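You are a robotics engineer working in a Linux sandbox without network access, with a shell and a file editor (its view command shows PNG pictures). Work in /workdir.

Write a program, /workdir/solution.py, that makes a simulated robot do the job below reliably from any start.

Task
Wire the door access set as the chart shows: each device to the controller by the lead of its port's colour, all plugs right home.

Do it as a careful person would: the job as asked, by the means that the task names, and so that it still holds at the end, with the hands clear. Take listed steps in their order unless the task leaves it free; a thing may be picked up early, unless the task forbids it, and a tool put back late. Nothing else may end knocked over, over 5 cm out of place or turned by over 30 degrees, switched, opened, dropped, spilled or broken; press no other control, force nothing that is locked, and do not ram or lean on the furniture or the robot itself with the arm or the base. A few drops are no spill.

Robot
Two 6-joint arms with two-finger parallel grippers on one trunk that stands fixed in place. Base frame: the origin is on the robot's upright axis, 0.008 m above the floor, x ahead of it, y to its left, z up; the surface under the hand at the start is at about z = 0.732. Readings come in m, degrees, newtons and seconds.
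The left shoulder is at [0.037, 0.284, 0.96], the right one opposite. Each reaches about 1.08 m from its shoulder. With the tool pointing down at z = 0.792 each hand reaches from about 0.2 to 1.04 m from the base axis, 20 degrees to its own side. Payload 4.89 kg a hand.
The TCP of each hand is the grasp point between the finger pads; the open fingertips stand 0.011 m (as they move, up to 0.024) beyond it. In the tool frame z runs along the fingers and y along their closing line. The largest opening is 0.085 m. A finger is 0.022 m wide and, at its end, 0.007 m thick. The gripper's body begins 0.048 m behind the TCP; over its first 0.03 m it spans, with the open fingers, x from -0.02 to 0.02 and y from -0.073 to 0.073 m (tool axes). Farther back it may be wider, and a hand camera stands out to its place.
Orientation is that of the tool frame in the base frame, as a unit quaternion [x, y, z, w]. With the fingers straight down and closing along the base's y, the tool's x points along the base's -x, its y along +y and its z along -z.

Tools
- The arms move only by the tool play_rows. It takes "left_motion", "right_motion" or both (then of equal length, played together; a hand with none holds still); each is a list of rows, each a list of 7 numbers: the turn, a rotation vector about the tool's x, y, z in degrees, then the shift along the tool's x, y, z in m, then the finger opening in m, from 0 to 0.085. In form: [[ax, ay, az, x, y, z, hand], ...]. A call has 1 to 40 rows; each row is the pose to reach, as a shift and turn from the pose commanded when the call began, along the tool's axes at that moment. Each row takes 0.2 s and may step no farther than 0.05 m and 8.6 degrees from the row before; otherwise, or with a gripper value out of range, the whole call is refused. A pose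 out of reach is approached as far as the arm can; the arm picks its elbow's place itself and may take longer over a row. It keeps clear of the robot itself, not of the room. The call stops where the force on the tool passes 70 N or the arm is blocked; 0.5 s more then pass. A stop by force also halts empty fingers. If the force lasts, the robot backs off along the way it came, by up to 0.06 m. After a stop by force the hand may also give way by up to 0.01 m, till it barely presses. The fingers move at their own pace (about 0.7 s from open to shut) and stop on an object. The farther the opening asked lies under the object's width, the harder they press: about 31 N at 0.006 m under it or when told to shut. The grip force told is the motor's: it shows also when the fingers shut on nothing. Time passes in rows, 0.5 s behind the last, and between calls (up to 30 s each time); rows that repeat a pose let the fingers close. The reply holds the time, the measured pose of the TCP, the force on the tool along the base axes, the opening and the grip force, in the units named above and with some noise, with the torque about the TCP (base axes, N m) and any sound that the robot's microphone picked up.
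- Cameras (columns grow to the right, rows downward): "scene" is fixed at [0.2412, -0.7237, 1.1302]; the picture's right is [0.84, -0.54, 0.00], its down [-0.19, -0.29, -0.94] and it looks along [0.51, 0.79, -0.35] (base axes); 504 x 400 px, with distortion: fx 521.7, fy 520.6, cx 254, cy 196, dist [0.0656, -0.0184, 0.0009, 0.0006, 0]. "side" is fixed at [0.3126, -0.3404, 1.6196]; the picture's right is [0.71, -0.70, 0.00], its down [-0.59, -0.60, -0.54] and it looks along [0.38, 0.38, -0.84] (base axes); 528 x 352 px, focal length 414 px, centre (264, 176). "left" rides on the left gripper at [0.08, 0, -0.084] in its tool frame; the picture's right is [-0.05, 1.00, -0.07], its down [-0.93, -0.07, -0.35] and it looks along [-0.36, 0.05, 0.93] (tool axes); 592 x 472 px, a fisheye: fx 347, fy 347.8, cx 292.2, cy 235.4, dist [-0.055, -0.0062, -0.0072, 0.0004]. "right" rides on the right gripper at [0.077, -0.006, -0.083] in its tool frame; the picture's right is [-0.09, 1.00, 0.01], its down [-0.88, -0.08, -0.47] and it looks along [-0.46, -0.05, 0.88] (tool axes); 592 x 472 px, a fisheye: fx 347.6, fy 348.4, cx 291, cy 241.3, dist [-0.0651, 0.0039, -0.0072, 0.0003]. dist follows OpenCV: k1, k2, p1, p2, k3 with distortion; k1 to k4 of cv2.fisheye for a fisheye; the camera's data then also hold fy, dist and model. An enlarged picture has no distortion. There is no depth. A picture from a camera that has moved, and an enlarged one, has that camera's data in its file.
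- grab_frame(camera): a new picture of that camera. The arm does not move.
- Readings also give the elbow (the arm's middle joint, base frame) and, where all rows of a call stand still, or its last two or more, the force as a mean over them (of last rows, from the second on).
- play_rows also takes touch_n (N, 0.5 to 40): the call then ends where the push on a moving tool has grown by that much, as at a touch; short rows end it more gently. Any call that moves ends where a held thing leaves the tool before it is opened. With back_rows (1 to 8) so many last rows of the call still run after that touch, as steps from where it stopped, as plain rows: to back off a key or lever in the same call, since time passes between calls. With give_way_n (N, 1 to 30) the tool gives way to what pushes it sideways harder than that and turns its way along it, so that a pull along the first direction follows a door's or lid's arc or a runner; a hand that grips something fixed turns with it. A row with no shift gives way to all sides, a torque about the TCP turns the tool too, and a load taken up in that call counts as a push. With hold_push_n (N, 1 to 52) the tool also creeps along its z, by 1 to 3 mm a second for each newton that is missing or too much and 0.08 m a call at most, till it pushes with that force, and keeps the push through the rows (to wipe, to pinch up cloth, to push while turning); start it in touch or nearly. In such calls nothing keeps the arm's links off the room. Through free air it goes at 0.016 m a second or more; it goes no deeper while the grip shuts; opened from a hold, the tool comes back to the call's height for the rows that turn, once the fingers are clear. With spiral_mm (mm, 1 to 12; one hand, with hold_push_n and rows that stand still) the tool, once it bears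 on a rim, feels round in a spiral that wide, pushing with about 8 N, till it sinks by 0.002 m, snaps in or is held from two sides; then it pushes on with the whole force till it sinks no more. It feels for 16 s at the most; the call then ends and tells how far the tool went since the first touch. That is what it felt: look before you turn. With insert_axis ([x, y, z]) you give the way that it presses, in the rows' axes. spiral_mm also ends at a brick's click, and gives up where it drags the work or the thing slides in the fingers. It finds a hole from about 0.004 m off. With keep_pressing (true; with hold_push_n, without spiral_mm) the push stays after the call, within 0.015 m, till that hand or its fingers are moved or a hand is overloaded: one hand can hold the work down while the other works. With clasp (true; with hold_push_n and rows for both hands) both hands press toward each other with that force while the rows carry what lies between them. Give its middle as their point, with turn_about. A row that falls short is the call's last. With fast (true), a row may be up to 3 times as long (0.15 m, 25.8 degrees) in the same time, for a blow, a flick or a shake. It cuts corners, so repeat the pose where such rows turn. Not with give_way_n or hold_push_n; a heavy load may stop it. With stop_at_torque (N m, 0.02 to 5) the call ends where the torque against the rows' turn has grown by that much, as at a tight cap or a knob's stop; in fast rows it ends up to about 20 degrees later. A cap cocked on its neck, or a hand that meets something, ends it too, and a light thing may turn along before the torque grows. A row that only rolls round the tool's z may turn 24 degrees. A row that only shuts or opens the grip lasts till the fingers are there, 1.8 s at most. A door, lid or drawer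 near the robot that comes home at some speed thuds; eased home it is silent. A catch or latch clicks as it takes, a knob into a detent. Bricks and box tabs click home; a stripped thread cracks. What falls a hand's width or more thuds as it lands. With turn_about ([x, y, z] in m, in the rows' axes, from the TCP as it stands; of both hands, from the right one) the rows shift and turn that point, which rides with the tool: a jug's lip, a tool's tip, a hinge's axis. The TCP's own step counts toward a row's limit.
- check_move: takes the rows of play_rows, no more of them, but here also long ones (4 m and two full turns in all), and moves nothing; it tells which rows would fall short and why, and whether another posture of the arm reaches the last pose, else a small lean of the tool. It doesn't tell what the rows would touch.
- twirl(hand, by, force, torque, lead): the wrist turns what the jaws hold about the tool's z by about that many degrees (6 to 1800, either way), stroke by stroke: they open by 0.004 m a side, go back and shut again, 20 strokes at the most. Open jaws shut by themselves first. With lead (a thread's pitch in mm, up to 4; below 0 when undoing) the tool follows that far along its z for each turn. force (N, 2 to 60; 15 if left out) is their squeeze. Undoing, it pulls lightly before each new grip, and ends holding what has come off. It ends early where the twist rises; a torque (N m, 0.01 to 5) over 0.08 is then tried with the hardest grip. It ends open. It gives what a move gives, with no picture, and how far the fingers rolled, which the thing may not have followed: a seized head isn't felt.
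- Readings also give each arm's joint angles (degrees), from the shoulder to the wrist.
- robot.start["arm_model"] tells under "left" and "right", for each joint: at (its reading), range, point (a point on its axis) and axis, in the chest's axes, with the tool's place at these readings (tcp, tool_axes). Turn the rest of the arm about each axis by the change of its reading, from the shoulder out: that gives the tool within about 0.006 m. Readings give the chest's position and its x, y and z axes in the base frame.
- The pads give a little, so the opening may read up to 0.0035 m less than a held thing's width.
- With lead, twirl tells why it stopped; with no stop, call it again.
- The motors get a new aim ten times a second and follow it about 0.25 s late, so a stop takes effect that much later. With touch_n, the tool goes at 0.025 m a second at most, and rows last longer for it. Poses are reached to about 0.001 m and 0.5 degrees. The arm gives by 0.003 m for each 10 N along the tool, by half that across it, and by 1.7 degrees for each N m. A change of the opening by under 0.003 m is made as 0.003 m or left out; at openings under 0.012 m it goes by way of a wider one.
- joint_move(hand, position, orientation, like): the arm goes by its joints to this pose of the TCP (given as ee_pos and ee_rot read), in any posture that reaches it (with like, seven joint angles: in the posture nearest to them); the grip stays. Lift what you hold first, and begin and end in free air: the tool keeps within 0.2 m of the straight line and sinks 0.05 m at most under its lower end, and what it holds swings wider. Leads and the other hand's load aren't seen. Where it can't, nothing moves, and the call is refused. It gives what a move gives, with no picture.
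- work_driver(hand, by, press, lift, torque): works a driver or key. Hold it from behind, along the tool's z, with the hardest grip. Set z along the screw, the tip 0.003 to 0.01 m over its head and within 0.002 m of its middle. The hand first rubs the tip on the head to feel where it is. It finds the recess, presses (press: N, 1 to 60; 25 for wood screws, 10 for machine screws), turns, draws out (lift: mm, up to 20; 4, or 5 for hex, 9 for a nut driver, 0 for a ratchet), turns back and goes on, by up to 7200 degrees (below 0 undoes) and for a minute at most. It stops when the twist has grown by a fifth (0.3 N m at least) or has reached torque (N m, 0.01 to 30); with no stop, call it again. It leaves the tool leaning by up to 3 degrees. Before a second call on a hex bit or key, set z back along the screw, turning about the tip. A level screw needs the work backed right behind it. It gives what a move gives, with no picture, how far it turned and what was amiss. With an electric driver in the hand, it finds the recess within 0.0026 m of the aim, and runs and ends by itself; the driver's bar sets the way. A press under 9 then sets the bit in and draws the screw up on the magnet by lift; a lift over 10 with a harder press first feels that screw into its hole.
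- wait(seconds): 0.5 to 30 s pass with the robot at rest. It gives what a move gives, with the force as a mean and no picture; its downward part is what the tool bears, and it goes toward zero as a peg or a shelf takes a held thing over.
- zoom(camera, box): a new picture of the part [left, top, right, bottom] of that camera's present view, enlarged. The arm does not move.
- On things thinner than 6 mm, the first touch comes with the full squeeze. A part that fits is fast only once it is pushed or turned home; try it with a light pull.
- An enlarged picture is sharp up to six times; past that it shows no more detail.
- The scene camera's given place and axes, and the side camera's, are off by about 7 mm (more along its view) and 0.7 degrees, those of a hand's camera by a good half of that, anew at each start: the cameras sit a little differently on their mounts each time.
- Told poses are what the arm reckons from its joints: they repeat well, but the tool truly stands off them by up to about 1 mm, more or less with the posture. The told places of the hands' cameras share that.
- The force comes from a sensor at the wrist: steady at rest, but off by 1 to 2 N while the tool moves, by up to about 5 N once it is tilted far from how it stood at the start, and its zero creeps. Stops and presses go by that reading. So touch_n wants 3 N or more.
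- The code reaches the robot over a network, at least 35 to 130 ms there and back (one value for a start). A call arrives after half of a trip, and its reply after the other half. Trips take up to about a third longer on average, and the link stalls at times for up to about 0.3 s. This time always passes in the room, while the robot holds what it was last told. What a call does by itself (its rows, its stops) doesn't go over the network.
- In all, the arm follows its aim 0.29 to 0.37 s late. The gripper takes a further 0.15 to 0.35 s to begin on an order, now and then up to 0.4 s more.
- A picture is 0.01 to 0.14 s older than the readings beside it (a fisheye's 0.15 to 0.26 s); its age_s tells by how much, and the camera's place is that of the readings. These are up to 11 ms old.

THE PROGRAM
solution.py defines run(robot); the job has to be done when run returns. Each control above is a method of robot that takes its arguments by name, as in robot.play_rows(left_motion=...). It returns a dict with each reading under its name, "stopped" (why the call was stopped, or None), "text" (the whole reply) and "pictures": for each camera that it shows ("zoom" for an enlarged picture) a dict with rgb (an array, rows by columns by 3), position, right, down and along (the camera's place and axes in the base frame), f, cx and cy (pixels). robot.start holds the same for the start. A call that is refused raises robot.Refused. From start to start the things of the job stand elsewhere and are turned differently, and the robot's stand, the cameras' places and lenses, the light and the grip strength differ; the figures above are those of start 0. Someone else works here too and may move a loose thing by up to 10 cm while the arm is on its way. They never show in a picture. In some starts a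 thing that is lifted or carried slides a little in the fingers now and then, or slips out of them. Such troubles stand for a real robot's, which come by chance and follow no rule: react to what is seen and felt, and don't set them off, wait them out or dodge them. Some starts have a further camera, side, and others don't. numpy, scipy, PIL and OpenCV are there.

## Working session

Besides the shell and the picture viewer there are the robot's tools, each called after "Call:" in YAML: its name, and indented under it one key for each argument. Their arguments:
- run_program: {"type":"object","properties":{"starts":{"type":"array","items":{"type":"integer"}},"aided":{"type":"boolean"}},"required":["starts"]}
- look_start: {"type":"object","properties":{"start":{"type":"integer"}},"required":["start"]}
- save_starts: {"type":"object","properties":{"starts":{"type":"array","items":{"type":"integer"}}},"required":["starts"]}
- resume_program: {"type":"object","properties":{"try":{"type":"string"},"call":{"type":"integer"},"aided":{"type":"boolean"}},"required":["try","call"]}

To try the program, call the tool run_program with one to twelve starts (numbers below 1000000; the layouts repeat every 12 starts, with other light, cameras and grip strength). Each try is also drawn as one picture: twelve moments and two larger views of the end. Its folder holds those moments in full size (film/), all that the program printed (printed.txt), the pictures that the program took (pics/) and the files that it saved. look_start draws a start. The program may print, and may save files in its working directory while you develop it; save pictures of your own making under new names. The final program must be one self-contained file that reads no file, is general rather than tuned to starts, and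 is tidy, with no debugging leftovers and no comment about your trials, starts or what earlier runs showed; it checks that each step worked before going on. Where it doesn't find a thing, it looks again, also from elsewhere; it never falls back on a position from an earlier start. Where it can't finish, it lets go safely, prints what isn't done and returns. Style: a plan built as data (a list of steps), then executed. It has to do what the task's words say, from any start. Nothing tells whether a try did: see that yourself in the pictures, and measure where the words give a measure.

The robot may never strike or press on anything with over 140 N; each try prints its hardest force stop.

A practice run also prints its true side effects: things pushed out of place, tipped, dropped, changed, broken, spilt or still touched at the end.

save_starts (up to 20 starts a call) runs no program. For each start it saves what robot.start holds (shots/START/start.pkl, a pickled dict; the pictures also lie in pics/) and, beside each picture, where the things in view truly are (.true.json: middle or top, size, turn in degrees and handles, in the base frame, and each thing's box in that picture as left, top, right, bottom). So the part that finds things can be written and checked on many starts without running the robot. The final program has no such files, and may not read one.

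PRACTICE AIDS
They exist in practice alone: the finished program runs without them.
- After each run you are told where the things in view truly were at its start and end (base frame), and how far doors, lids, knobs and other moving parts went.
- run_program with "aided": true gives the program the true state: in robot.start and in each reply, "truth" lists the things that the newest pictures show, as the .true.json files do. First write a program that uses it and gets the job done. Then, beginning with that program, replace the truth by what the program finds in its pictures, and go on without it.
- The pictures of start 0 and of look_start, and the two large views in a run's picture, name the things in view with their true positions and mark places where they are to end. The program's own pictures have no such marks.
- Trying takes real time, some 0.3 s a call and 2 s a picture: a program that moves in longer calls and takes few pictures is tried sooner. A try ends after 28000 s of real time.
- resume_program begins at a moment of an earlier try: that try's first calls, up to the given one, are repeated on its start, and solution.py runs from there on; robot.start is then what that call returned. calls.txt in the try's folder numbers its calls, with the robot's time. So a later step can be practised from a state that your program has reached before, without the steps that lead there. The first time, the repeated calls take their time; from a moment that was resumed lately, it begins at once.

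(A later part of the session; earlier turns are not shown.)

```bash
        """Lifts the plug over the plugs that stick in their ports, first drawing its tip from under a cable."""
        arm = move.arm
        drawn = arm.aim.shifted(0.003 * UP - 0.025 * move.tip_covered * move.grip.place.axes[:, 0])
        rise = max(0.015, self.board.table + self.board.half[2] + LIFT - (drawn * move.held).at[2])
        lifted = backed(drawn, rise / np.cos(move.grip.lean))
        back = max(0.0, 0.055 - self.board.distance((lifted * move.held).at))
        self.take_along(move, drawn, lifted, lifted.shifted(-back * self.board.pose.axes[:, 0]))

    # ------------------------------------------------------------ laying a plug down

    def free_place(self, move, near, yaw):
        """The pose close to a point at which the plug lies clear of the leads, also of those still to be plugged in."""
        ground, board = self.map_at(near), self.board
        cables, solids = ground.obstacles(move.plug, self.others(move.plug))
        room = cv2.distanceTransform(np.uint8(ground.seen & ~cables & ~solids), cv2.DIST_L2, 5) * ground.step
        places, ahead = ground.grid[::4, ::4].reshape(-1, 3), heading(yaw)[:, 0]
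        clear = np.min([ground.values(room, places + ahead * along) + spare
                        for along, spare in ((-0.01, 0.0), (0.006, 0.0), (0.026, 0.016))], axis=0)
        cost = (np.linalg.norm((places - near)[:, :2], axis=1) + 6 * np.clip(0.025 - clear, 0, None)
                + 5 * np.clip(abs(board.distance(places) - 0.14) - 0.065, 0, None)
                + 0.03 * sum(board.burial(port, places) for port in self.ports if not port.filled and port is not move.port))
        return Pose(places[cost.argmin()], heading(yaw))

    def set_down(self, move, place, height):
        above = place.shifted(height * UP) * move.held.inverse()
        self.take_along(move, above)
        move.arm.go(above.shifted(-height * UP), step=0.005, touch_n=5)

    def draw_out(self, move):
        """Pulls the plug by its cable to where it lies free."""
        now, away = move.arm.pose * move.held, -move.grip.place.axes[:, 0]
        place = self.free_place(move, now.at + 0.05 * away, now.yaw)
        note("drawout", f"by {mm(place.at - now.at)}")  # DEV
        self.take_along(move, move.arm.aim.shifted(0.004 * UP + 0.03 * away))
        self.set_down(move, Pose(np.r_[place.at[:2], now.at[2]], now.axes), 0.01)

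    def lay_out(self, move):
        """Lays the lifted plug where it is free and points at the board, and tips it over if it lay on its edge."""
        now = move.arm.pose * move.held
        near = (now.at + move.port.pose.out([-0.12, 0, 0])) / 2
        place = self.free_place(move, near, np.clip(now.yaw, -0.3, 0.3))
        note("layout", f"by {mm(place.at - now.at)}")  # DEV
        if move.on_edge and move.plug.colour in FLAT_TIPS:
            place = place.nudged([0, 0, 0.014, 0.95 * (-1) ** self.failures[move.port], 0, 0])
        self.set_down(move, place, self.board.table + self.board.half[2] + LIFT - place.at[2])

    def put_away(self, move, snagged):
        """Gets a plug that is still held back onto the table: to a free place, or else to where it came from."""
        arm = move.arm
        if not snagged:
            with contextlib.suppress(Trouble):
                self.take_along(move, self.over_port(move) * move.held.inverse())
                return self.lay_out(move)
        height = max(0.0, arm.pose.at[2] - move.grip.tool.at[2])
        arm.go(backed(move.grip.tool, height), step=0.02, touch_n=15)
        arm.go(backed(arm.aim, -height), step=0.005, touch_n=5)

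    def let_go(self, move, gently):
        """Opens the fingers and draws the hand up; gently, where a cable may hang on it."""
        arm = move.arm
        arm.aim = arm.pose
        if arm.asked_width == 0.0:
            arm.go(arm.aim, width=max(arm.width + 0.008, 0.014), rest=1)
            arm.aim = arm.pose
        for height in (0.08, 0.15) if gently else (0.08,):
            for _ in range(4):
                rise = max(0.0, self.board.table + height + FINGER_TIP - arm.pose.at[2])
                feel = {"touch_n": 8} if gently else {}
                if not arm.go(backed(arm.aim, rise / -arm.aim.axes[2, 2]), step=0.015, **feel):
                    break
                note("HOOKED", f"F {arm.force}")  # DEV
                arm.go(arm.aim.shifted(0.02 * unit(arm.force * [1, 1, 0])), width=0.035, step=0.005, touch_n=8)

    # ------------------------------------------------------------ plugging in

    def before_port(self, move, gap, height=0.0):
        """Pose of the plug with its body that far from the port's face and that much above the hole."""
        return self.board.seat(move.port).nudged([-gap, 0.0, height, 0, 0, 0])

    def over_port(self, move):
        return self.before_port(move, 0.035, LIFT + self.board.half[2] - PORT_HEIGHT)

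    def showing_pose(self, move):
        """Pose before the port at which the camera sees the plug's front edge against the bare face."""
        sight = move.held.into(move.arm.mount.at) - self.board.half * [1, 0, 1]
        return self.before_port(move, STAND_OFF, STAND_OFF * sight[2] / -sight[0] - self.board.half[2] + 0.002)

    def can_insert(self, move):
        """Whether the plug, as it sits in the fingers, can be pushed home."""
        home = self.board.seat(move.port) * move.held.inverse()
        lean = np.arcsin(home.axes[:, 2] @ move.port.pose.axes[:, 0])
        return (not (move.on_edge and move.plug.colour in FLAT_TIPS) and 0.05 < lean < 0.65
                and move.arm.spare_reach(home) > 0.008 and self.finger_room(move) > 0.001)

    def finger_room(self, move):
        """The space between the fingers and the device when the plug is home."""
        corner = move.held.into([-FINGER_HALF, 0.0, FINGER_TIP])
        return self.board.half[0] - corner[0]

    def carry(self, move):
        self.take_along(move, *(pose * move.held.inverse() for pose in (self.over_port(move), self.showing_pose(move))))

    def check_hold(self, move, play=0.002):
        """Measures how the plug sits in the fingers now; play is how far it may have slid lengthwise."""
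        arm, rolled = move.arm, np.array([0, 0, 0, np.pi / 2 * move.on_edge, 0, 0])
        expected = Plug(move.plug.colour, (arm.pose * move.held).nudged(rolled))

        def off_the_pads(places, normals):
            x, _, z = arm.pose.into(places).T
            return (abs(x) > FINGER_HALF + 0.001) | (z > FINGER_TIP + 0.001) | (abs(normals @ arm.pose.axes[:, 1]) < 0.75)

        shots = [self.shot(arm.look_at(expected.pose.at, 0.03), expected.colour)]
        seen = fit_plug(shots, expected, [play, 0.001, 0.002, 0.01, 0.1, 0.01], self.board.scale, usable=off_the_pads)
        note("hold", f"q {seen.quality:.2f} by {mm(expected.pose.into(seen.pose.at))} {eul(expected.pose.axes.T @ seen.pose.axes)}", held=(move.held.at, move.held.axes), colour=expected.colour)  # DEV
        if seen.quality > 0.45:
            move.held = arm.pose.inverse() * seen.pose.nudged(-rolled)
        if seen.quality <= 0.45 or not self.can_insert(move):
            raise Trouble("the plug has shifted in the fingers")

    def push(self, move):
        """Pushes along the port's axis in short steps until the plug snaps home, bears on the rim or sticks.

        Gives the gap that is then left between the plug's body and the device.
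        """
        arm, port = move.arm, move.port
        home, axis = self.board.seat(port) * move.held.inverse(), port.pose.axes[:, 0]
        fingers = home.axes[:, 2]
        yielding = ARM_GIVE * (fingers - axis * (fingers @ axis)) * (fingers @ axis)
        start, unloaded = arm.aim, arm.force
        travel = force = gap = 0.0
        trace = []  # DEV
        while travel < 0.035:
            travel += 0.001 if port.seated else 0.0035 if force < 10 else 0.002
            stopped = arm.go(start.shifted(travel * axis + force * yielding), step=0.002)
            force, gap = (unloaded - arm.force) @ axis, (home.at - arm.pose.at) @ axis
            trace.append(f"{gap * 1e3:.1f}:{force:.0f}" + "!" * arm.heard("snap"))  # DEV
            if port.seated:
                break
            if arm.heard("snap") and gap < 0.005:
                port.filled = port.seated = True
            limit = MOST_PUSH if gap < TIP_LENGTH[port.colour] * self.board.scale - 0.003 else 16.0
            if stopped or force > limit or gap < 0.001 - self.finger_room(move):
                break
        note("push", " ".join(trace) + f" side {np.round(((arm.force - unloaded) @ port.pose.axes)[1:], 0)} {'' if port.seated else 'NOSNAP'}")  # DEV
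        arm.go(Pose(arm.pose.at - 0.0005 * axis, arm.aim.axes), step=0.004)
        return gap

    def insert(self, move):
        """Tries straight, then with the aim corrected by where the tip touched, then feeling for the hole."""
        arm, port = move.arm, move.port
        axis, tip = port.pose.axes[:, 0], TIP_LENGTH[port.colour] * self.board.scale
        for feeling in (False, False, True):
            entry = self.before_port(move, tip + 0.003) * move.held.inverse()
            arm.aim = arm.pose
            if not arm.go(self.before_port(move, STAND_OFF) * move.held.inverse(), entry, step=0.004, touch_n=10):
                arm.settle(entry)
            if feeling:
                arm.play([arm.aim] * 5, hold_push_n=10, spiral_mm=4, insert_axis=(arm.aim.axes.T @ axis).tolist())
                port.filled = port.seated = arm.heard("snap")
                arm.aim = arm.pose
                note("SPIRAL", f"{mm((arm.pose.at - entry.at) @ port.pose.axes)}")  # DEV
            gap = self.push(move)
            if port.seated:
                return
            arm.go(arm.aim.shifted((gap - STAND_OFF) * axis), step=0.002)
            if gap < tip - 0.004:
                raise Trouble("the plug did not snap home")
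            move.held = move.held.nudged([gap - tip + 0.0005, 0, 0, 0, 0, 0])
            self.take_along(move, self.showing_pose(move) * move.held.inverse())
            self.check_hold(move, play=0.0003)
        raise Trouble("the tip did not find the hole")

    # ------------------------------------------------------------ the steps of the plan

    def remaining_steps(self, move):
        """What follows once the plug is held."""
        if move.grip.kind == "cable":
            return [self.draw_out]
        return [self.lift, self.carry, self.check_hold, self.insert] if move.to_port else [self.lift, self.lay_out]

    def make(self, move):
        smooth = False
        try:
            for step in (self.examine, self.approach, self.pick):
                step(move)
            for step in self.remaining_steps(move):
                step(move)
            smooth = move.grip.kind == "body"
            if not move.to_port:
                self.failures[move.port, move.grip.kind] += 0.4
        except Trouble as trouble:
            print(f"{move.port.name}: {trouble}")
            note("TROUBLE", str(trouble))  # DEV
            self.failures[move.port] += 1
            if move.grip is None:
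                return
            self.failures[move.port, move.grip.kind] += 1.0 if move.held is None or isinstance(trouble, Snag) else 0.3
            if move.held is not None:
                self.put_away(move, isinstance(trouble, Snag))
        self.let_go(move, gently=not smooth)

    def wire(self):
        """Plugs in all loose plugs, one after the other."""
        while self.moves_left and not all(port.filled for port in self.ports):
            self.moves_left -= 1
            self.survey()
            self.make(self.choose())

    def press_home(self, port, plug):
        """Grips a plug that sticks part way in its port and pushes it home."""
        arm = self.arm_for(plug, port)
        lean = min(LEANS, key=lambda lean: self.strain(arm, lean, [plug.pose]))
        place = Pose(plug.pose.at, port.pose.axes).nudged([-0.002, 0, -self.board.half[2], 0, 0, 0])
        move = Move(plug, port, arm=arm, grip=Grip("body", place, 0.024, 0.0, lean=lean))
        try:
            self.bring(arm, backed(move.grip.tool, 0.06))
            arm.go(backed(move.grip.tool, 0.04), width=move.grip.opening, rest=3)
            self.pick(move)
            self.push(move)
        except Trouble as trouble:
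            print(f"{port.name}: {trouble}")
        self.let_go(move, gently=True)

    def check_all(self):
        """Looks at every port and presses home the plugs that are not."""
        for port in self.ports:
            plug = self.inspect(port)
            if port.filled and not port.seated:
                self.press_home(port, plug)
                self.inspect(port)

    def mend(self):
        if not all(port.seated for port in self.ports):
            self.wire()
            self.check_all()

    def withdraw(self):
        together({arm: self.parking(arm) for arm in self.arms})


def run(robot):
    robot = Spy(robot)  # DEV
    job = Job(robot)
    plan = [job.find_ports, job.measure_ports, job.wire, job.check_all, job.mend]
    try:
        for step in plan:
            step()
    except (Trouble, robot.Refused) as trouble:
        print(f"Stopped: {trouble}")
    finally:
        job.withdraw()
        save_log()  # DEV
    undone = [port.name for port in job.ports if not port.seated]
    print("Not done: " + ", ".join(undone) if undone else "All ten plugs are home.")
'''
s=s.replace("SPARE_REACH = 0.015\n","BACKWARD_LEANS = (0.0, -0.2, -0.4)\nSPARE_REACH = 0.015\nWORST_GRIP = 12.0\nSTAND_OFF = 0.021\nARM_GIVE = 0.00015\nMOST_MOVES = 22\n")
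s=s.replace("self.palettes = {hand: Palette() for hand in HANDS}","self.palettes = {}")
s=s.replace("        self.failures = Counter()\n","        self.failures, self.cleared, self.moves_left = Counter(), set(), MOST_MOVES\n")
s=s.replace("def view_from_above(self, arm, pose, slant, radius):","def view_from_above(self, arm, pose, slant, radius, behind=0.0):").replace("return arm.look_at(pose.at, radius)","return arm.look_at(pose.out([-behind, 0, 0]), radius)")
open('/workdir/src/f_job.py','w').write(s)
s=open('/workdir/src/a_base.py').read()
s=s.replace("import itertools\n","import contextlib\nimport functools\nimport itertools\n")
open('/workdir/src/a_base.py','w').write(s)
E
cd /workdir; sh build.sh; python3 t11.py 2>/dev/null | sed -n 7,12p
cat > t12.py <<'E'
from ds import *
import sys
for run in sys.argv[1:]:
    C,board,shot,_=cases(run); o=[]
    for c in C:
        if 'hold' not in c['notes']: continue
        n=c['notes']['hold']; v=n['view']; T=v.tool; e=Plug(n['colour'],T*Pose(*n['held']))
        def off(places, normals):
            x, _, z = T.into(places).T
            return (abs(x) > FINGER_HALF + 0.001) | (z > FINGER_TIP + 0.001) | (abs(normals @ T.axes[:, 1]) < 0.75)
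        q=fit_plug([shot(v,e.colour)],e,[.002,.001,.002,.01,.1,.01],board.scale,usable=off); d=mm(e.pose.into(q.pose.at))
        o.append(f"{e.colour[0]}{q.quality:.2f}:{d[0]},{d[2]},{eul(e.pose.axes.T@q.pose.axes)[1]}({c['notes']['approach']['text'].split(',')[-2]})")
    print(' '.join(o)); o=[]
    L=load(run); nn=[e[1] for e in L if e[1].get('tag')=='ports'][0]
    for i,e in enumerate(L):
        if e[1].get('tag')=='inspect':
            p=board.ports[e[1]['index']]; seat=board.seat(p); h=L[i-1][1]['camera']; sh=[shot(View(pic(L[i-1]),h,nn['fixes'][h]),p.colour)]
            F=[fit_plug(sh, Plug(p.colour, seat.nudged([-gap, 0, 0, 0, 0, 0])),[0.003, 0.001, 0.0004, 0.05, 0.02, 0.04], board.scale,usable=lambda places, normals: normals @ seat.axes[:, 0] < 0.2) for gap in (0.0, 0.004, 0.008)]
            q=max(F,key=lambda f:f.quality); o.append(f"{q.quality:.2f}/{overlap(sh,seat,board.scale):.1f}:{mm(seat.into(q.pose.at))[0]}")
    print('   I',' '.join(o))
E
python3 t12.py 008_start{0,1,2,3,4,5}
```

```text
start 1 scale 0.968
   green   0.14/0.39 0.24/0.51  |  0.16/0.17 0.39/0.28
   blue    -0.06/0.41 -0.34/0.36  |  -0.02/0.31 -0.13/0.14
   red     0.17/0.48 0.04/0.42  |  0.19/0.17 -0.07/0.08
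   orange  0.01/0.39 0.07/0.37  |  0.05/0.08 -0.09/0.06
   yellow  -0.08/0.36 -0.21/0.49  |  -0.26/0.08 -0.27/0.12
b0.91:0.2,-0.4,-1.0( 1.0) b0.91:0.3,-0.1,-0.4( 0.6) r0.84:0.1,0.0,-0.5( 0.1) r0.90:0.3,-0.8,-1.1( -0.2) g0.95:0.7,-0.6,-1.1( 1.7) g0.91:0.1,-1.1,-0.1( 0.0) o0.90:0.5,-0.3,-0.9( 0.5) o0.88:0.6,-0.1,-1.9( 1.3) y0.75:-0.2,-0.8,-5.7( 6.9)
   I 0.94/0.8:0.4 0.94/0.9:-0.1 1.00/0.9:-0.4 0.99/0.9:-0.2 0.96/0.9:0.4 0.98/0.9:-0.1 0.95/0.9:-0.1 1.00/0.9:-0.2 1.00/1.0:-0.0
g0.89:0.3,-0.3,0.3( -1.5) g0.76:-0.4,-0.7,-3.5( 18.8) b0.82:0.7,-0.1,0.1( 1.4) r0.88:-1.2,-1.2,-11.0( 12.6) r0.88:0.5,-0.3,-1.9( 2.0) b0.85:0.5,-0.7,-0.6( 1.0) o0.90:0.8,-0.8,-0.8( -0.1) o0.82:-0.9,-0.9,-8.4( 9.4) y0.87:-0.2,-0.6,-9.8( 11.1) y0.85:0.2,-0.1,-0.3( 1.2)
   I 0.97/0.7:-0.0 1.00/0.8:-0.4 0.99/0.9:-0.1 0.95/0.7:-0.3 1.00/0.9:-0.4 0.99/0.9:-0.5 0.98/0.9:-0.3 0.99/0.9:-0.1 0.00/-0.1:0.0 1.00/1.0:-0.4
g0.91:0.7,-0.2,0.3( -0.2) g0.84:0.3,-0.2,0.0( 0.4) o0.88:0.8,-0.5,-0.6( -0.2) o0.88:0.0,-0.5,-0.7( 8.7) b0.89:1.0,-0.3,0.1( -1.1) b0.96:0.3,-0.4,-0.1( -0.1) r0.83:0.9,-0.6,-0.9( 0.6) r0.81:0.5,-0.2,-1.0( 0.3) y0.48:1.0,1.3,-0.9( -20.5) y0.80:0.7,0.1,3.5( 1.4)
   I 0.97/0.9:0.1 0.97/0.9:0.4 0.99/0.9:0.1 0.98/0.7:0.4 1.00/0.9:0.3 0.00/-0.0:0.0 0.98/0.8:0.4 0.97/0.8:0.3 0.98/0.9:0.1 0.98/0.9:0.3
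b0.84:0.2,0.1,-1.0( 1.2) b0.76:-0.1,-0.5,-0.1( 0.1) y0.85:0.2,-0.3,-0.3( 0.2) y0.84:0.4,-0.4,-0.4( 0.4) g0.91:0.1,-0.3,-2.3( 2.2) g0.87:0.6,-0.6,0.0( 0.5) r0.93:0.7,-0.3,-1.0( -0.1) o0.89:0.0,-0.2,-2.5( 1.3) o0.88:0.4,0.0,-1.4( 17.4)
   I 0.97/0.7:0.3 1.00/0.7:-0.1 1.00/0.4:-1.5 1.00/1.0:-0.1 1.00/0.9:0.2 1.00/0.9:-0.2 0.99/0.8:-0.1 1.00/0.9:-0.0 0.97/1.0:0.2
b0.84:1.0,-1.3,-1.6( 1.3) b0.77:1.2,-0.7,-1.3( 0.7) r0.84:0.7,-1.1,-0.7( 0.2) r0.90:1.0,-1.2,-2.0( 1.2) y0.85:0.4,-0.3,-0.5( 0.5) y0.88:0.1,-0.3,-0.8( 0.8) o0.86:0.4,-0.6,-0.7( -0.5) o0.86:0.5,-0.2,-1.5( 0.3) g0.84:-0.3,-0.6,-2.7( 2.7) g0.83:1.8,2.9,-8.9( 0.2) g0.79:1.1,0.2,0.1( 19.4)
   I 0.97/0.8:0.5 0.99/0.9:-0.2 0.92/0.9:0.8 0.97/0.7:-0.9 0.98/0.9:-0.2 0.98/0.9:0.3 1.00/0.9:-0.3 0.99/0.8:-0.0 0.96/0.9:-0.3 0.95/0.7:0.3
o0.90:0.7,-0.7,-1.2( -0.5) o0.86:0.5,-0.5,-1.3( 0.5) b0.88:0.3,-0.3,-0.4( 0.6) b0.88:0.6,-0.6,0.0( -0.6) g0.75:-0.4,-0.2,-2.6( 3.6) g0.71:-2.2,0.3,-9.8( 9.4) r0.89:0.7,-0.4,-1.0( 0.1) r0.86:0.1,-0.5,-0.4( -0.1) y0.82:0.1,-0.1,-0.1( 0.3) y0.85:1.0,0.1,3.3( -1.0)
   I 0.95/0.9:-0.4 0.96/0.9:0.3 0.99/0.9:0.2 1.00/0.9:0.1 1.00/0.9:-0.0 1.00/0.9:0.2 0.98/0.7:-0.7 0.99/0.9:0.0 0.50/0.3:-3.4 0.99/0.5:-0.5
```

```bash
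cd /workdir && ls && cat build.sh && wc -l src/*.py && cat src/a_base.py src/b_ports.py
```

```text
build.sh
core.py
data
dbg.py
ds.py
e1.py
e2.py
e3.py
e4.py
explib.py
final.py
k0.py
ld.py
lg.py
mont.py
mv.py
pics
pv.py
runs
shots
solution.py
src
start0
sv.py
t1.py
t10.py
t11.py
t12.py
t2.py
t3.py
t4.py
t5.py
t6.py
t7.py
t8.py
t9.py
v
cat src/[a-y]_*.py dbg.py > core.py
cat src/[a-y]_*.py | grep -v '# DEV$' > final.py
cp core.py solution.py
  145 src/a_base.py
  220 src/b_ports.py
  213 src/c_plugs.py
  135 src/d_arm.py
  222 src/e_site.py
  625 src/f_job.py
 1560 total
"""Wires the door access set: every lead joins the two ports of its colour."""
import contextlib
import functools
import itertools
from collections import Counter
from dataclasses import dataclass, field, replace

import cv2
import numpy as np
from scipy import ndimage
from scipy.optimize import least_squares, linear_sum_assignment
from scipy.spatial import ConvexHull
from scipy.spatial.transform import Rotation

HANDS = ("left", "right")
SIDE = {"left": 1.0, "right": -1.0}
HUES = {"red": -2.0, "orange": 22.0, "yellow": 48.0, "green": 132.0, "blue": 218.0}
UP = np.array([0.0, 0.0, 1.0])
FINGER_HALF = 0.011         # half a finger's width
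FINGER_THICKNESS = 0.0075
FINGER_TIP = 0.0238         # how far the tips of nearly shut fingers stand beyond the TCP


# ---------------------------------------------------------------- geometry

def turn(vector):
    """Rotation matrix of a rotation vector in radians."""
    return cv2.Rodrigues(np.asarray(vector, float))[0]


def heading(yaw):
    """Axes (ahead, left, up) of a level thing that is turned by yaw radians."""
    return turn([0.0, 0.0, yaw])


def tool_axes(yaw, lean):
    """Tool axes with a level closing line and the fingers leaning ahead from straight down."""
    return heading(yaw) @ turn([0.0, -lean, 0.0]) @ np.diag([-1.0, 1.0, -1.0])


def yaw_of(direction):
    return float(np.arctan2(direction[1], direction[0]))


def wrap(angle, full=2 * np.pi):
    return (angle + full / 2) % full - full / 2


def unit(vector):
    return vector / (np.linalg.norm(vector, axis=-1, keepdims=True) + 1e-12)


@dataclass
class Pose:
    at: np.ndarray
    axes: np.ndarray

    def __mul__(self, other):
        return Pose(self.at + self.axes @ other.at, self.axes @ other.axes)

    def inverse(self):
        return Pose(-self.axes.T @ self.at, self.axes.T)

    def out(self, points):
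        """Points of this frame in the frame around it."""
        return np.asarray(points, float) @ self.axes.T + self.at

    def into(self, points):
        return (np.asarray(points, float) - self.at) @ self.axes

    def shifted(self, shift):
        return Pose(self.at + np.asarray(shift, float), self.axes)

    def angle_to(self, other):
        return float(Rotation.from_matrix(self.axes.T @ other.axes).magnitude())

    @property
    def yaw(self):
        return yaw_of(self.axes[:, 0])

    def nudged(self, change):
        """The pose after a shift and a turn (six numbers) along its own axes."""
        return self * Pose(np.asarray(change[:3], float), turn(change[3:6]))


class View:
    """One picture with the model of its camera."""

    def __init__(self, picture, hand=None, fix=np.zeros(6)):
        self.rgb = np.ascontiguousarray(picture["rgb"])
        self.hand = hand
        axes = np.column_stack([picture["right"], picture["down"], picture["along"]])
        self.told = Pose(np.array(picture["position"], float), Rotation.from_matrix(axes).as_matrix())
        self.pose = self.told.nudged(fix)
        self.focal = np.array([picture["f"], picture.get("fy", picture["f"])], float)
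        self.centre = np.array([picture["cx"], picture["cy"]], float) - 0.5
        self.fisheye = np.array(picture["dist"], float) if picture.get("model") == "fisheye" else None

    def _bend(self, angle):
        return np.polyval(np.r_[self.fisheye[::-1], 1.0], angle * angle)

    def pixels_of_local(self, local):
        if self.fisheye is None:
            flat = local[..., :2] / np.maximum(local[..., 2:], 1e-4)
        else:
            radius = np.hypot(local[..., 0], local[..., 1]) + 1e-12
            angle = np.minimum(np.arctan2(radius, local[..., 2]), 1.3)
            flat = local[..., :2] * (angle * self._bend(angle) / radius)[..., None]
        return flat * self.focal + self.centre

    def pixels(self, points):
        return self.pixels_of_local(self.pose.into(points))

    def local_rays(self, pixels):
        flat = (np.asarray(pixels, float) - self.centre) / self.focal
        if self.fisheye is not None:
            radius = np.linalg.norm(flat, axis=-1) + 1e-12
            angle = radius
            for _ in range(10):
                angle = np.minimum(radius / self._bend(angle), 1.3)
            flat = flat * (np.tan(angle) / radius)[..., None]
        return unit(np.concatenate([flat, np.ones_like(flat[..., :1])], -1))

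    def rays(self, pixels):
        return self.local_rays(pixels) @ self.pose.axes.T

    def on_level(self, pixels, z):
        rays = self.rays(pixels)
        return self.pose.at + rays * ((z - self.pose.at[2]) / np.minimum(rays[..., 2:], -1e-3))

    def inside(self, pixels, margin=2):
        rows, columns = self.rgb.shape[:2]
        return np.all((pixels >= margin) & (pixels <= np.array([columns, rows]) - 1 - margin), axis=-1)

    def sample(self, points, image=None):
        """The picture's values at a grid of points in the room, and which of them it covers."""
        pixels = self.pixels(points).astype(np.float32)
        image = self.rgb if image is None else image
        values = cv2.remap(image, pixels, None, cv2.INTER_LINEAR, borderMode=cv2.BORDER_REPLICATE)
        return values, self.inside(pixels)


def hue_of(rgb):
    return float(cv2.cvtColor(np.float32(rgb).reshape(1, 1, 3), cv2.COLOR_RGB2HSV)[0, 0, 0])


# ---------------------------------------------------------------- finding the ports

# The ports from left to right as the chart draws them; it decides between colours that look alike.
CHART = ("red", "blue", "red", "blue", "green", "yellow", "orange", "yellow", "green", "orange")
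FRAME_HALF = np.array([0.0, 0.01225, 0.01025])   # half a port's coloured frame, to the middle of its line
FRAME_LINE = 0.0035                              # width of that line
FRAME_CORNERS = np.array([[0, 1, 1], [0, -1, 1], [0, -1, -1], [0, 1, -1]]) * FRAME_HALF


def upright_grid(plane, half_width, half_height, step):
    across = np.arange(-round(half_width / step), round(half_width / step) + 1) * step
    upward = np.arange(-round(half_height / step), round(half_height / step) + 1) * step
    y, z = np.meshgrid(across, upward)
    return plane.out(np.stack([np.zeros_like(y), y, z], -1))


def frame_response(tint, per_metre):
    """How clearly a line in the shape of a frame differs in tint from both its borders."""
    line = FRAME_LINE * per_metre
    wide, high = FRAME_HALF[1:] * per_metre
    thick = int(line * 0.3) * 2 + 1
    steps = []
    for axis, half, box in ((0, high, (int(wide * 0.6) * 2 + 1, thick)), (1, wide, (thick, int(high * 0.6) * 2 + 1))):
        smooth = cv2.blur(tint, box)
        for sign in (1, -1):
            inner, middle, outer = (np.roll(smooth, sign * int(round(half + k * line)), axis) for k in (-0.95, 0, 1.05))
            steps += [middle - inner, middle - outer]
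    direction = unit(sum(steps))
    return np.min([np.einsum("ijk,ijk->ij", step, direction) for step in steps], axis=0)


def best_frames(rgb, seen, step, scales):
    """Frame response at each pixel of a picture laid on the port plane, and the scale that gave it."""
    tint = np.ascontiguousarray(cv2.cvtColor(np.float32(rgb) / 255, cv2.COLOR_RGB2Lab)[..., 1:])
    responses = np.array([frame_response(tint, scale / step) for scale in scales])
    reach = int(2.2 * FRAME_HALF[1] / step) | 1
    whole = cv2.erode(np.uint8(seen), np.ones((reach, reach), np.uint8), borderValue=0)
    return responses.max(0) * whole, np.asarray(scales)[responses.argmax(0)]


@dataclass
class Sighting:
    """A port's frame in one picture."""
    view: View
    pixel: np.ndarray
    strength: float
    colour: np.ndarray
    distance: float


def spot_frames(view, plane):
    """All port frames that a picture shows near an upright plane."""
    step = 0.0008
    grid = upright_grid(plane, 0.28, 0.07, step)
    rgb, seen = view.sample(grid)
    response, scale = best_frames(rgb, seen, step, np.geomspace(0.72, 1.4, 10))
    peaks = (response == ndimage.maximum_filter(response, int(0.045 / step))) & (response > 2.5)
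    found = []
    for row, column in np.argwhere(peaks):
        wide, high = np.rint(FRAME_HALF[1:] * scale[row, column] / step).astype(int)
        patch = rgb[row - high:row + high + 1, column - wide:column + wide + 1]
        if patch.shape[:2] != (2 * high + 1, 2 * wide + 1):
            continue
        colour = np.median(np.concatenate([patch[0], patch[-1], patch[:, 0], patch[:, -1]]), axis=0)
        distance = np.linalg.norm(grid[row, column] - view.pose.at) / scale[row, column]
        found.append(Sighting(view, view.pixels(grid[row, column]), response[row, column], colour, distance))
    return found


def line_middle(profile, guess, width):
    """Middle of a bright line in a profile, halfway between its two flanks."""
    slope = ndimage.gaussian_filter1d(profile, 2.0, order=1)
    flanks = []
    for sign in (1, -1):
        low = int(guess - sign * width * 0.5 - width * 0.55)
        part = sign * slope[max(low, 0):low + int(width * 1.1)]
        top = int(part.argmax())
        if low < 0 or top in (0, len(part) - 1) or part[top] < 0.03:
            return None
        weights = np.clip(part - part[top] / 2, 0, None) * (abs(np.arange(len(part)) - top) < width / 3)
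        flanks.append(low + weights @ np.arange(len(part)) / weights.sum())
    return np.mean(flanks) if 0.7 * width < flanks[1] - flanks[0] < 1.3 * width else None


def frame_corners(view, port, slack=0.005):
    """Pixels of the four corners of the frame that is expected at this pose, or None."""
    step = 0.0004
    grid = upright_grid(port, 0.016 + slack, 0.016 + slack, step)
    rgb, seen = view.sample(grid, cv2.GaussianBlur(view.rgb, (0, 0), 1.0))
    response, scale = best_frames(rgb, seen, step, np.linspace(0.88, 1.12, 7))
    row, column = np.unravel_index(response.argmax(), response.shape)
    if response[row, column] < 2.5:
        return None
    port, halves = Pose(grid[row, column], port.axes), FRAME_HALF * scale[row, column]
    step, reach = 0.0001, 45
    picture = np.float32(view.rgb)
    lines = []
    for normal in np.array([[0, 1, 0], [0, 0, 1], [0, -1, 0], [0, 0, -1]], float):
        along = np.cross([1.0, 0, 0], normal)
        half = abs(normal @ halves)
        places = np.linspace(-0.74, 0.74, 96) * abs(along @ halves)
        offsets = half + np.arange(-reach, reach + 1) * step
        strip, seen = view.sample(port.out(places[:, None, None] * along + offsets[None, :, None] * normal), picture)
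        if not seen[:, 15:-15].all():
            return None
        strip = strip.reshape(12, 8, -1, 3).mean(1)
        ground = np.median(strip[:, np.r_[14:19, -19:-14]].reshape(-1, 3), axis=0)
        contrast = np.median(strip[:, reach - 4:reach + 5].reshape(-1, 3), axis=0) - ground
        weigh = contrast - 0.6 * contrast.mean()
        middles = [line_middle(profile, reach, FRAME_LINE / step) for profile in (strip - ground) @ weigh / (contrast @ weigh + 1e-9)]
        points = np.array([(place, half + (middle - reach) * step)
                           for place, middle in zip(places.reshape(12, 8).mean(1), middles) if middle is not None])
        if len(points) < 9:
            return None
        misfit = abs(np.polyval(np.polyfit(*points.T, 1), points[:, 0]) - points[:, 1])
        if np.median(misfit) > 0.00015:
            return None
        slant, offset = np.polyfit(*points[np.argsort(misfit)[:-2]].T, 1)
        lines.append(((normal - slant * along)[1:], offset))
    corners = [np.linalg.solve([a[0], b[0]], [a[1], b[1]]) for a, b in zip(lines, lines[1:] + lines[:1])]
    return view.pixels(port.out(np.c_[np.zeros(4), corners]))


@dataclass(eq=False)
class Port:
    colour: str
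    pose: Pose               # x points into the hole
    on_controller: bool = False
    filled: bool = False     # a plug sticks in it
    seated: bool = False     # and is right home

    @property
    def name(self):
        return f"{self.colour} port of the {'controller' if self.on_controller else 'device'}"


def cross_rays(sightings):
    """The point nearest to the sightings' rays, held weakly at their apparent distances."""
    matrix, total = np.zeros((3, 3)), np.zeros(3)
    for sighting in sightings:
        ray = sighting.view.rays(sighting.pixel)
        weight = np.eye(3) - 0.995 * np.outer(ray, ray)
        matrix += weight
        total += weight @ (sighting.view.pose.at + ray * sighting.distance)
    return np.linalg.solve(matrix, total)


def ports_from(sightings):
    """The row of ten ports from left to right, or None while the sightings do not show them all."""
    if len(sightings) < 10:
        return None
    level = np.median([cross_rays([sighting])[2] for sighting in sightings])
    for _ in range(2):
        places = np.array([s.view.on_level(s.pixel, level) for s in sightings])
        rows = [abs(np.cross(unit(b - a), places - a)[:, 2]) < 0.025
                for a, b in itertools.combinations(places, 2) if abs(a[1] - b[1]) > 0.2]
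        if not rows:
            return None
        members = sorted(np.flatnonzero(max(rows, key=np.sum)), key=lambda i: -places[i, 1])
        groups = np.split(members, np.flatnonzero(-np.diff(places[members, 1]) > 0.019) + 1)
        groups = [[sightings[i] for i in group] for group in groups]
        level = np.median([cross_rays(group)[2] for group in groups])
    if len(groups) < 10:
        return None
    groups = sorted(groups, key=lambda group: -sum(s.strength for s in group))[:10]
    places = np.array([np.mean([s.view.on_level(s.pixel, level) for s in group], axis=0) for group in groups])
    hues = np.array([hue_of(np.mean([s.colour for s in group], axis=0)) for group in groups])
    names = np.array(CHART)
    misfit = wrap(hues[:, None] - np.array([HUES[name] for name in CHART]), 360) ** 2
    pairs = linear_sum_assignment(misfit + 35 ** 2 * (names[:, None] != names))
    if misfit[pairs].max() > 60 ** 2:
        return None
    axes = heading(-np.arctan(np.polyfit(places[:, 1], places[:, 0], 1)[0]))
    ports = sorted((Port(CHART[k], Pose(places[i], axes)) for i, k in zip(*pairs)), key=lambda port: -port.pose.at[1])
    runs = [ports[i:i + 5] for i in range(6) if len({port.colour for port in ports[i:i + 5]}) == 5]
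    if not runs:
        return None
    for port in min(runs, key=lambda run: run[0].pose.at[1] - run[-1].pose.at[1]):
        port.on_controller = True
    return ports


def adjust(ports, measures):
    """Fits the ports' places and the hand cameras' mounting errors to measured frame corners.

    measures: (view, index of the port, corner pixels). Returns the ports, the mounting fixes,
    the frames' scale and the typical misfit in metres.
    """
    views = list({id(view): view for view, _, _ in measures}.values())
    which_view = np.array([views.index(view) for view, _, _ in measures])
    which_port = np.array([index for _, index, _ in measures])
    rays = np.array([view.local_rays(pixels) for view, _, pixels in measures])
    start = np.array([port.pose.at for port in ports])
    start_yaw = yaw_of(ports[0].pose.axes[:, 0])
    spread = np.r_[np.tile([0.004, 0.004, 0.006, 0.008, 0.008, 0.008], 2), 0.1, 0.05,
                   np.full(start.size, 0.02), np.tile([0.0003] * 3 + [0.0005] * 3, len(views))]

    def unpack(scaled):
        values = scaled * spread
        return (dict(zip(HANDS, values[:12].reshape(2, 6))), heading(start_yaw + values[12]), 1 + values[13],
                start + values[14:14 + start.size].reshape(-1, 3), values[14 + start.size:].reshape(-1, 6))

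    def misfits(scaled):
        fixes, axes, scale, places, wobbles = unpack(scaled)
        cameras = [view.told.nudged(fixes[view.hand] + wobble) for view, wobble in zip(views, wobbles)]
        corners = places[which_port, None] + FRAME_CORNERS @ axes.T * scale
        local = np.einsum("mki,mij->mkj", corners - np.array([c.at for c in cameras])[which_view, None],
                          np.array([c.axes for c in cameras])[which_view])
        return np.cross(local, rays).ravel()

    def residuals(scaled):
        misfit = misfits(scaled) / 0.00006
        return np.r_[misfit / (1 + misfit ** 2 / 9) ** 0.35, scaled]

    result = least_squares(residuals, np.zeros(len(spread)), method="lm", max_nfev=25 * len(spread)).x
    fixes, axes, scale, places, wobbles = unpack(result)
    fitted = [replace(port, pose=Pose(place, axes)) for port, place in zip(ports, places)]
    return fitted, fixes, scale, float(np.median(abs(misfits(result))))
```

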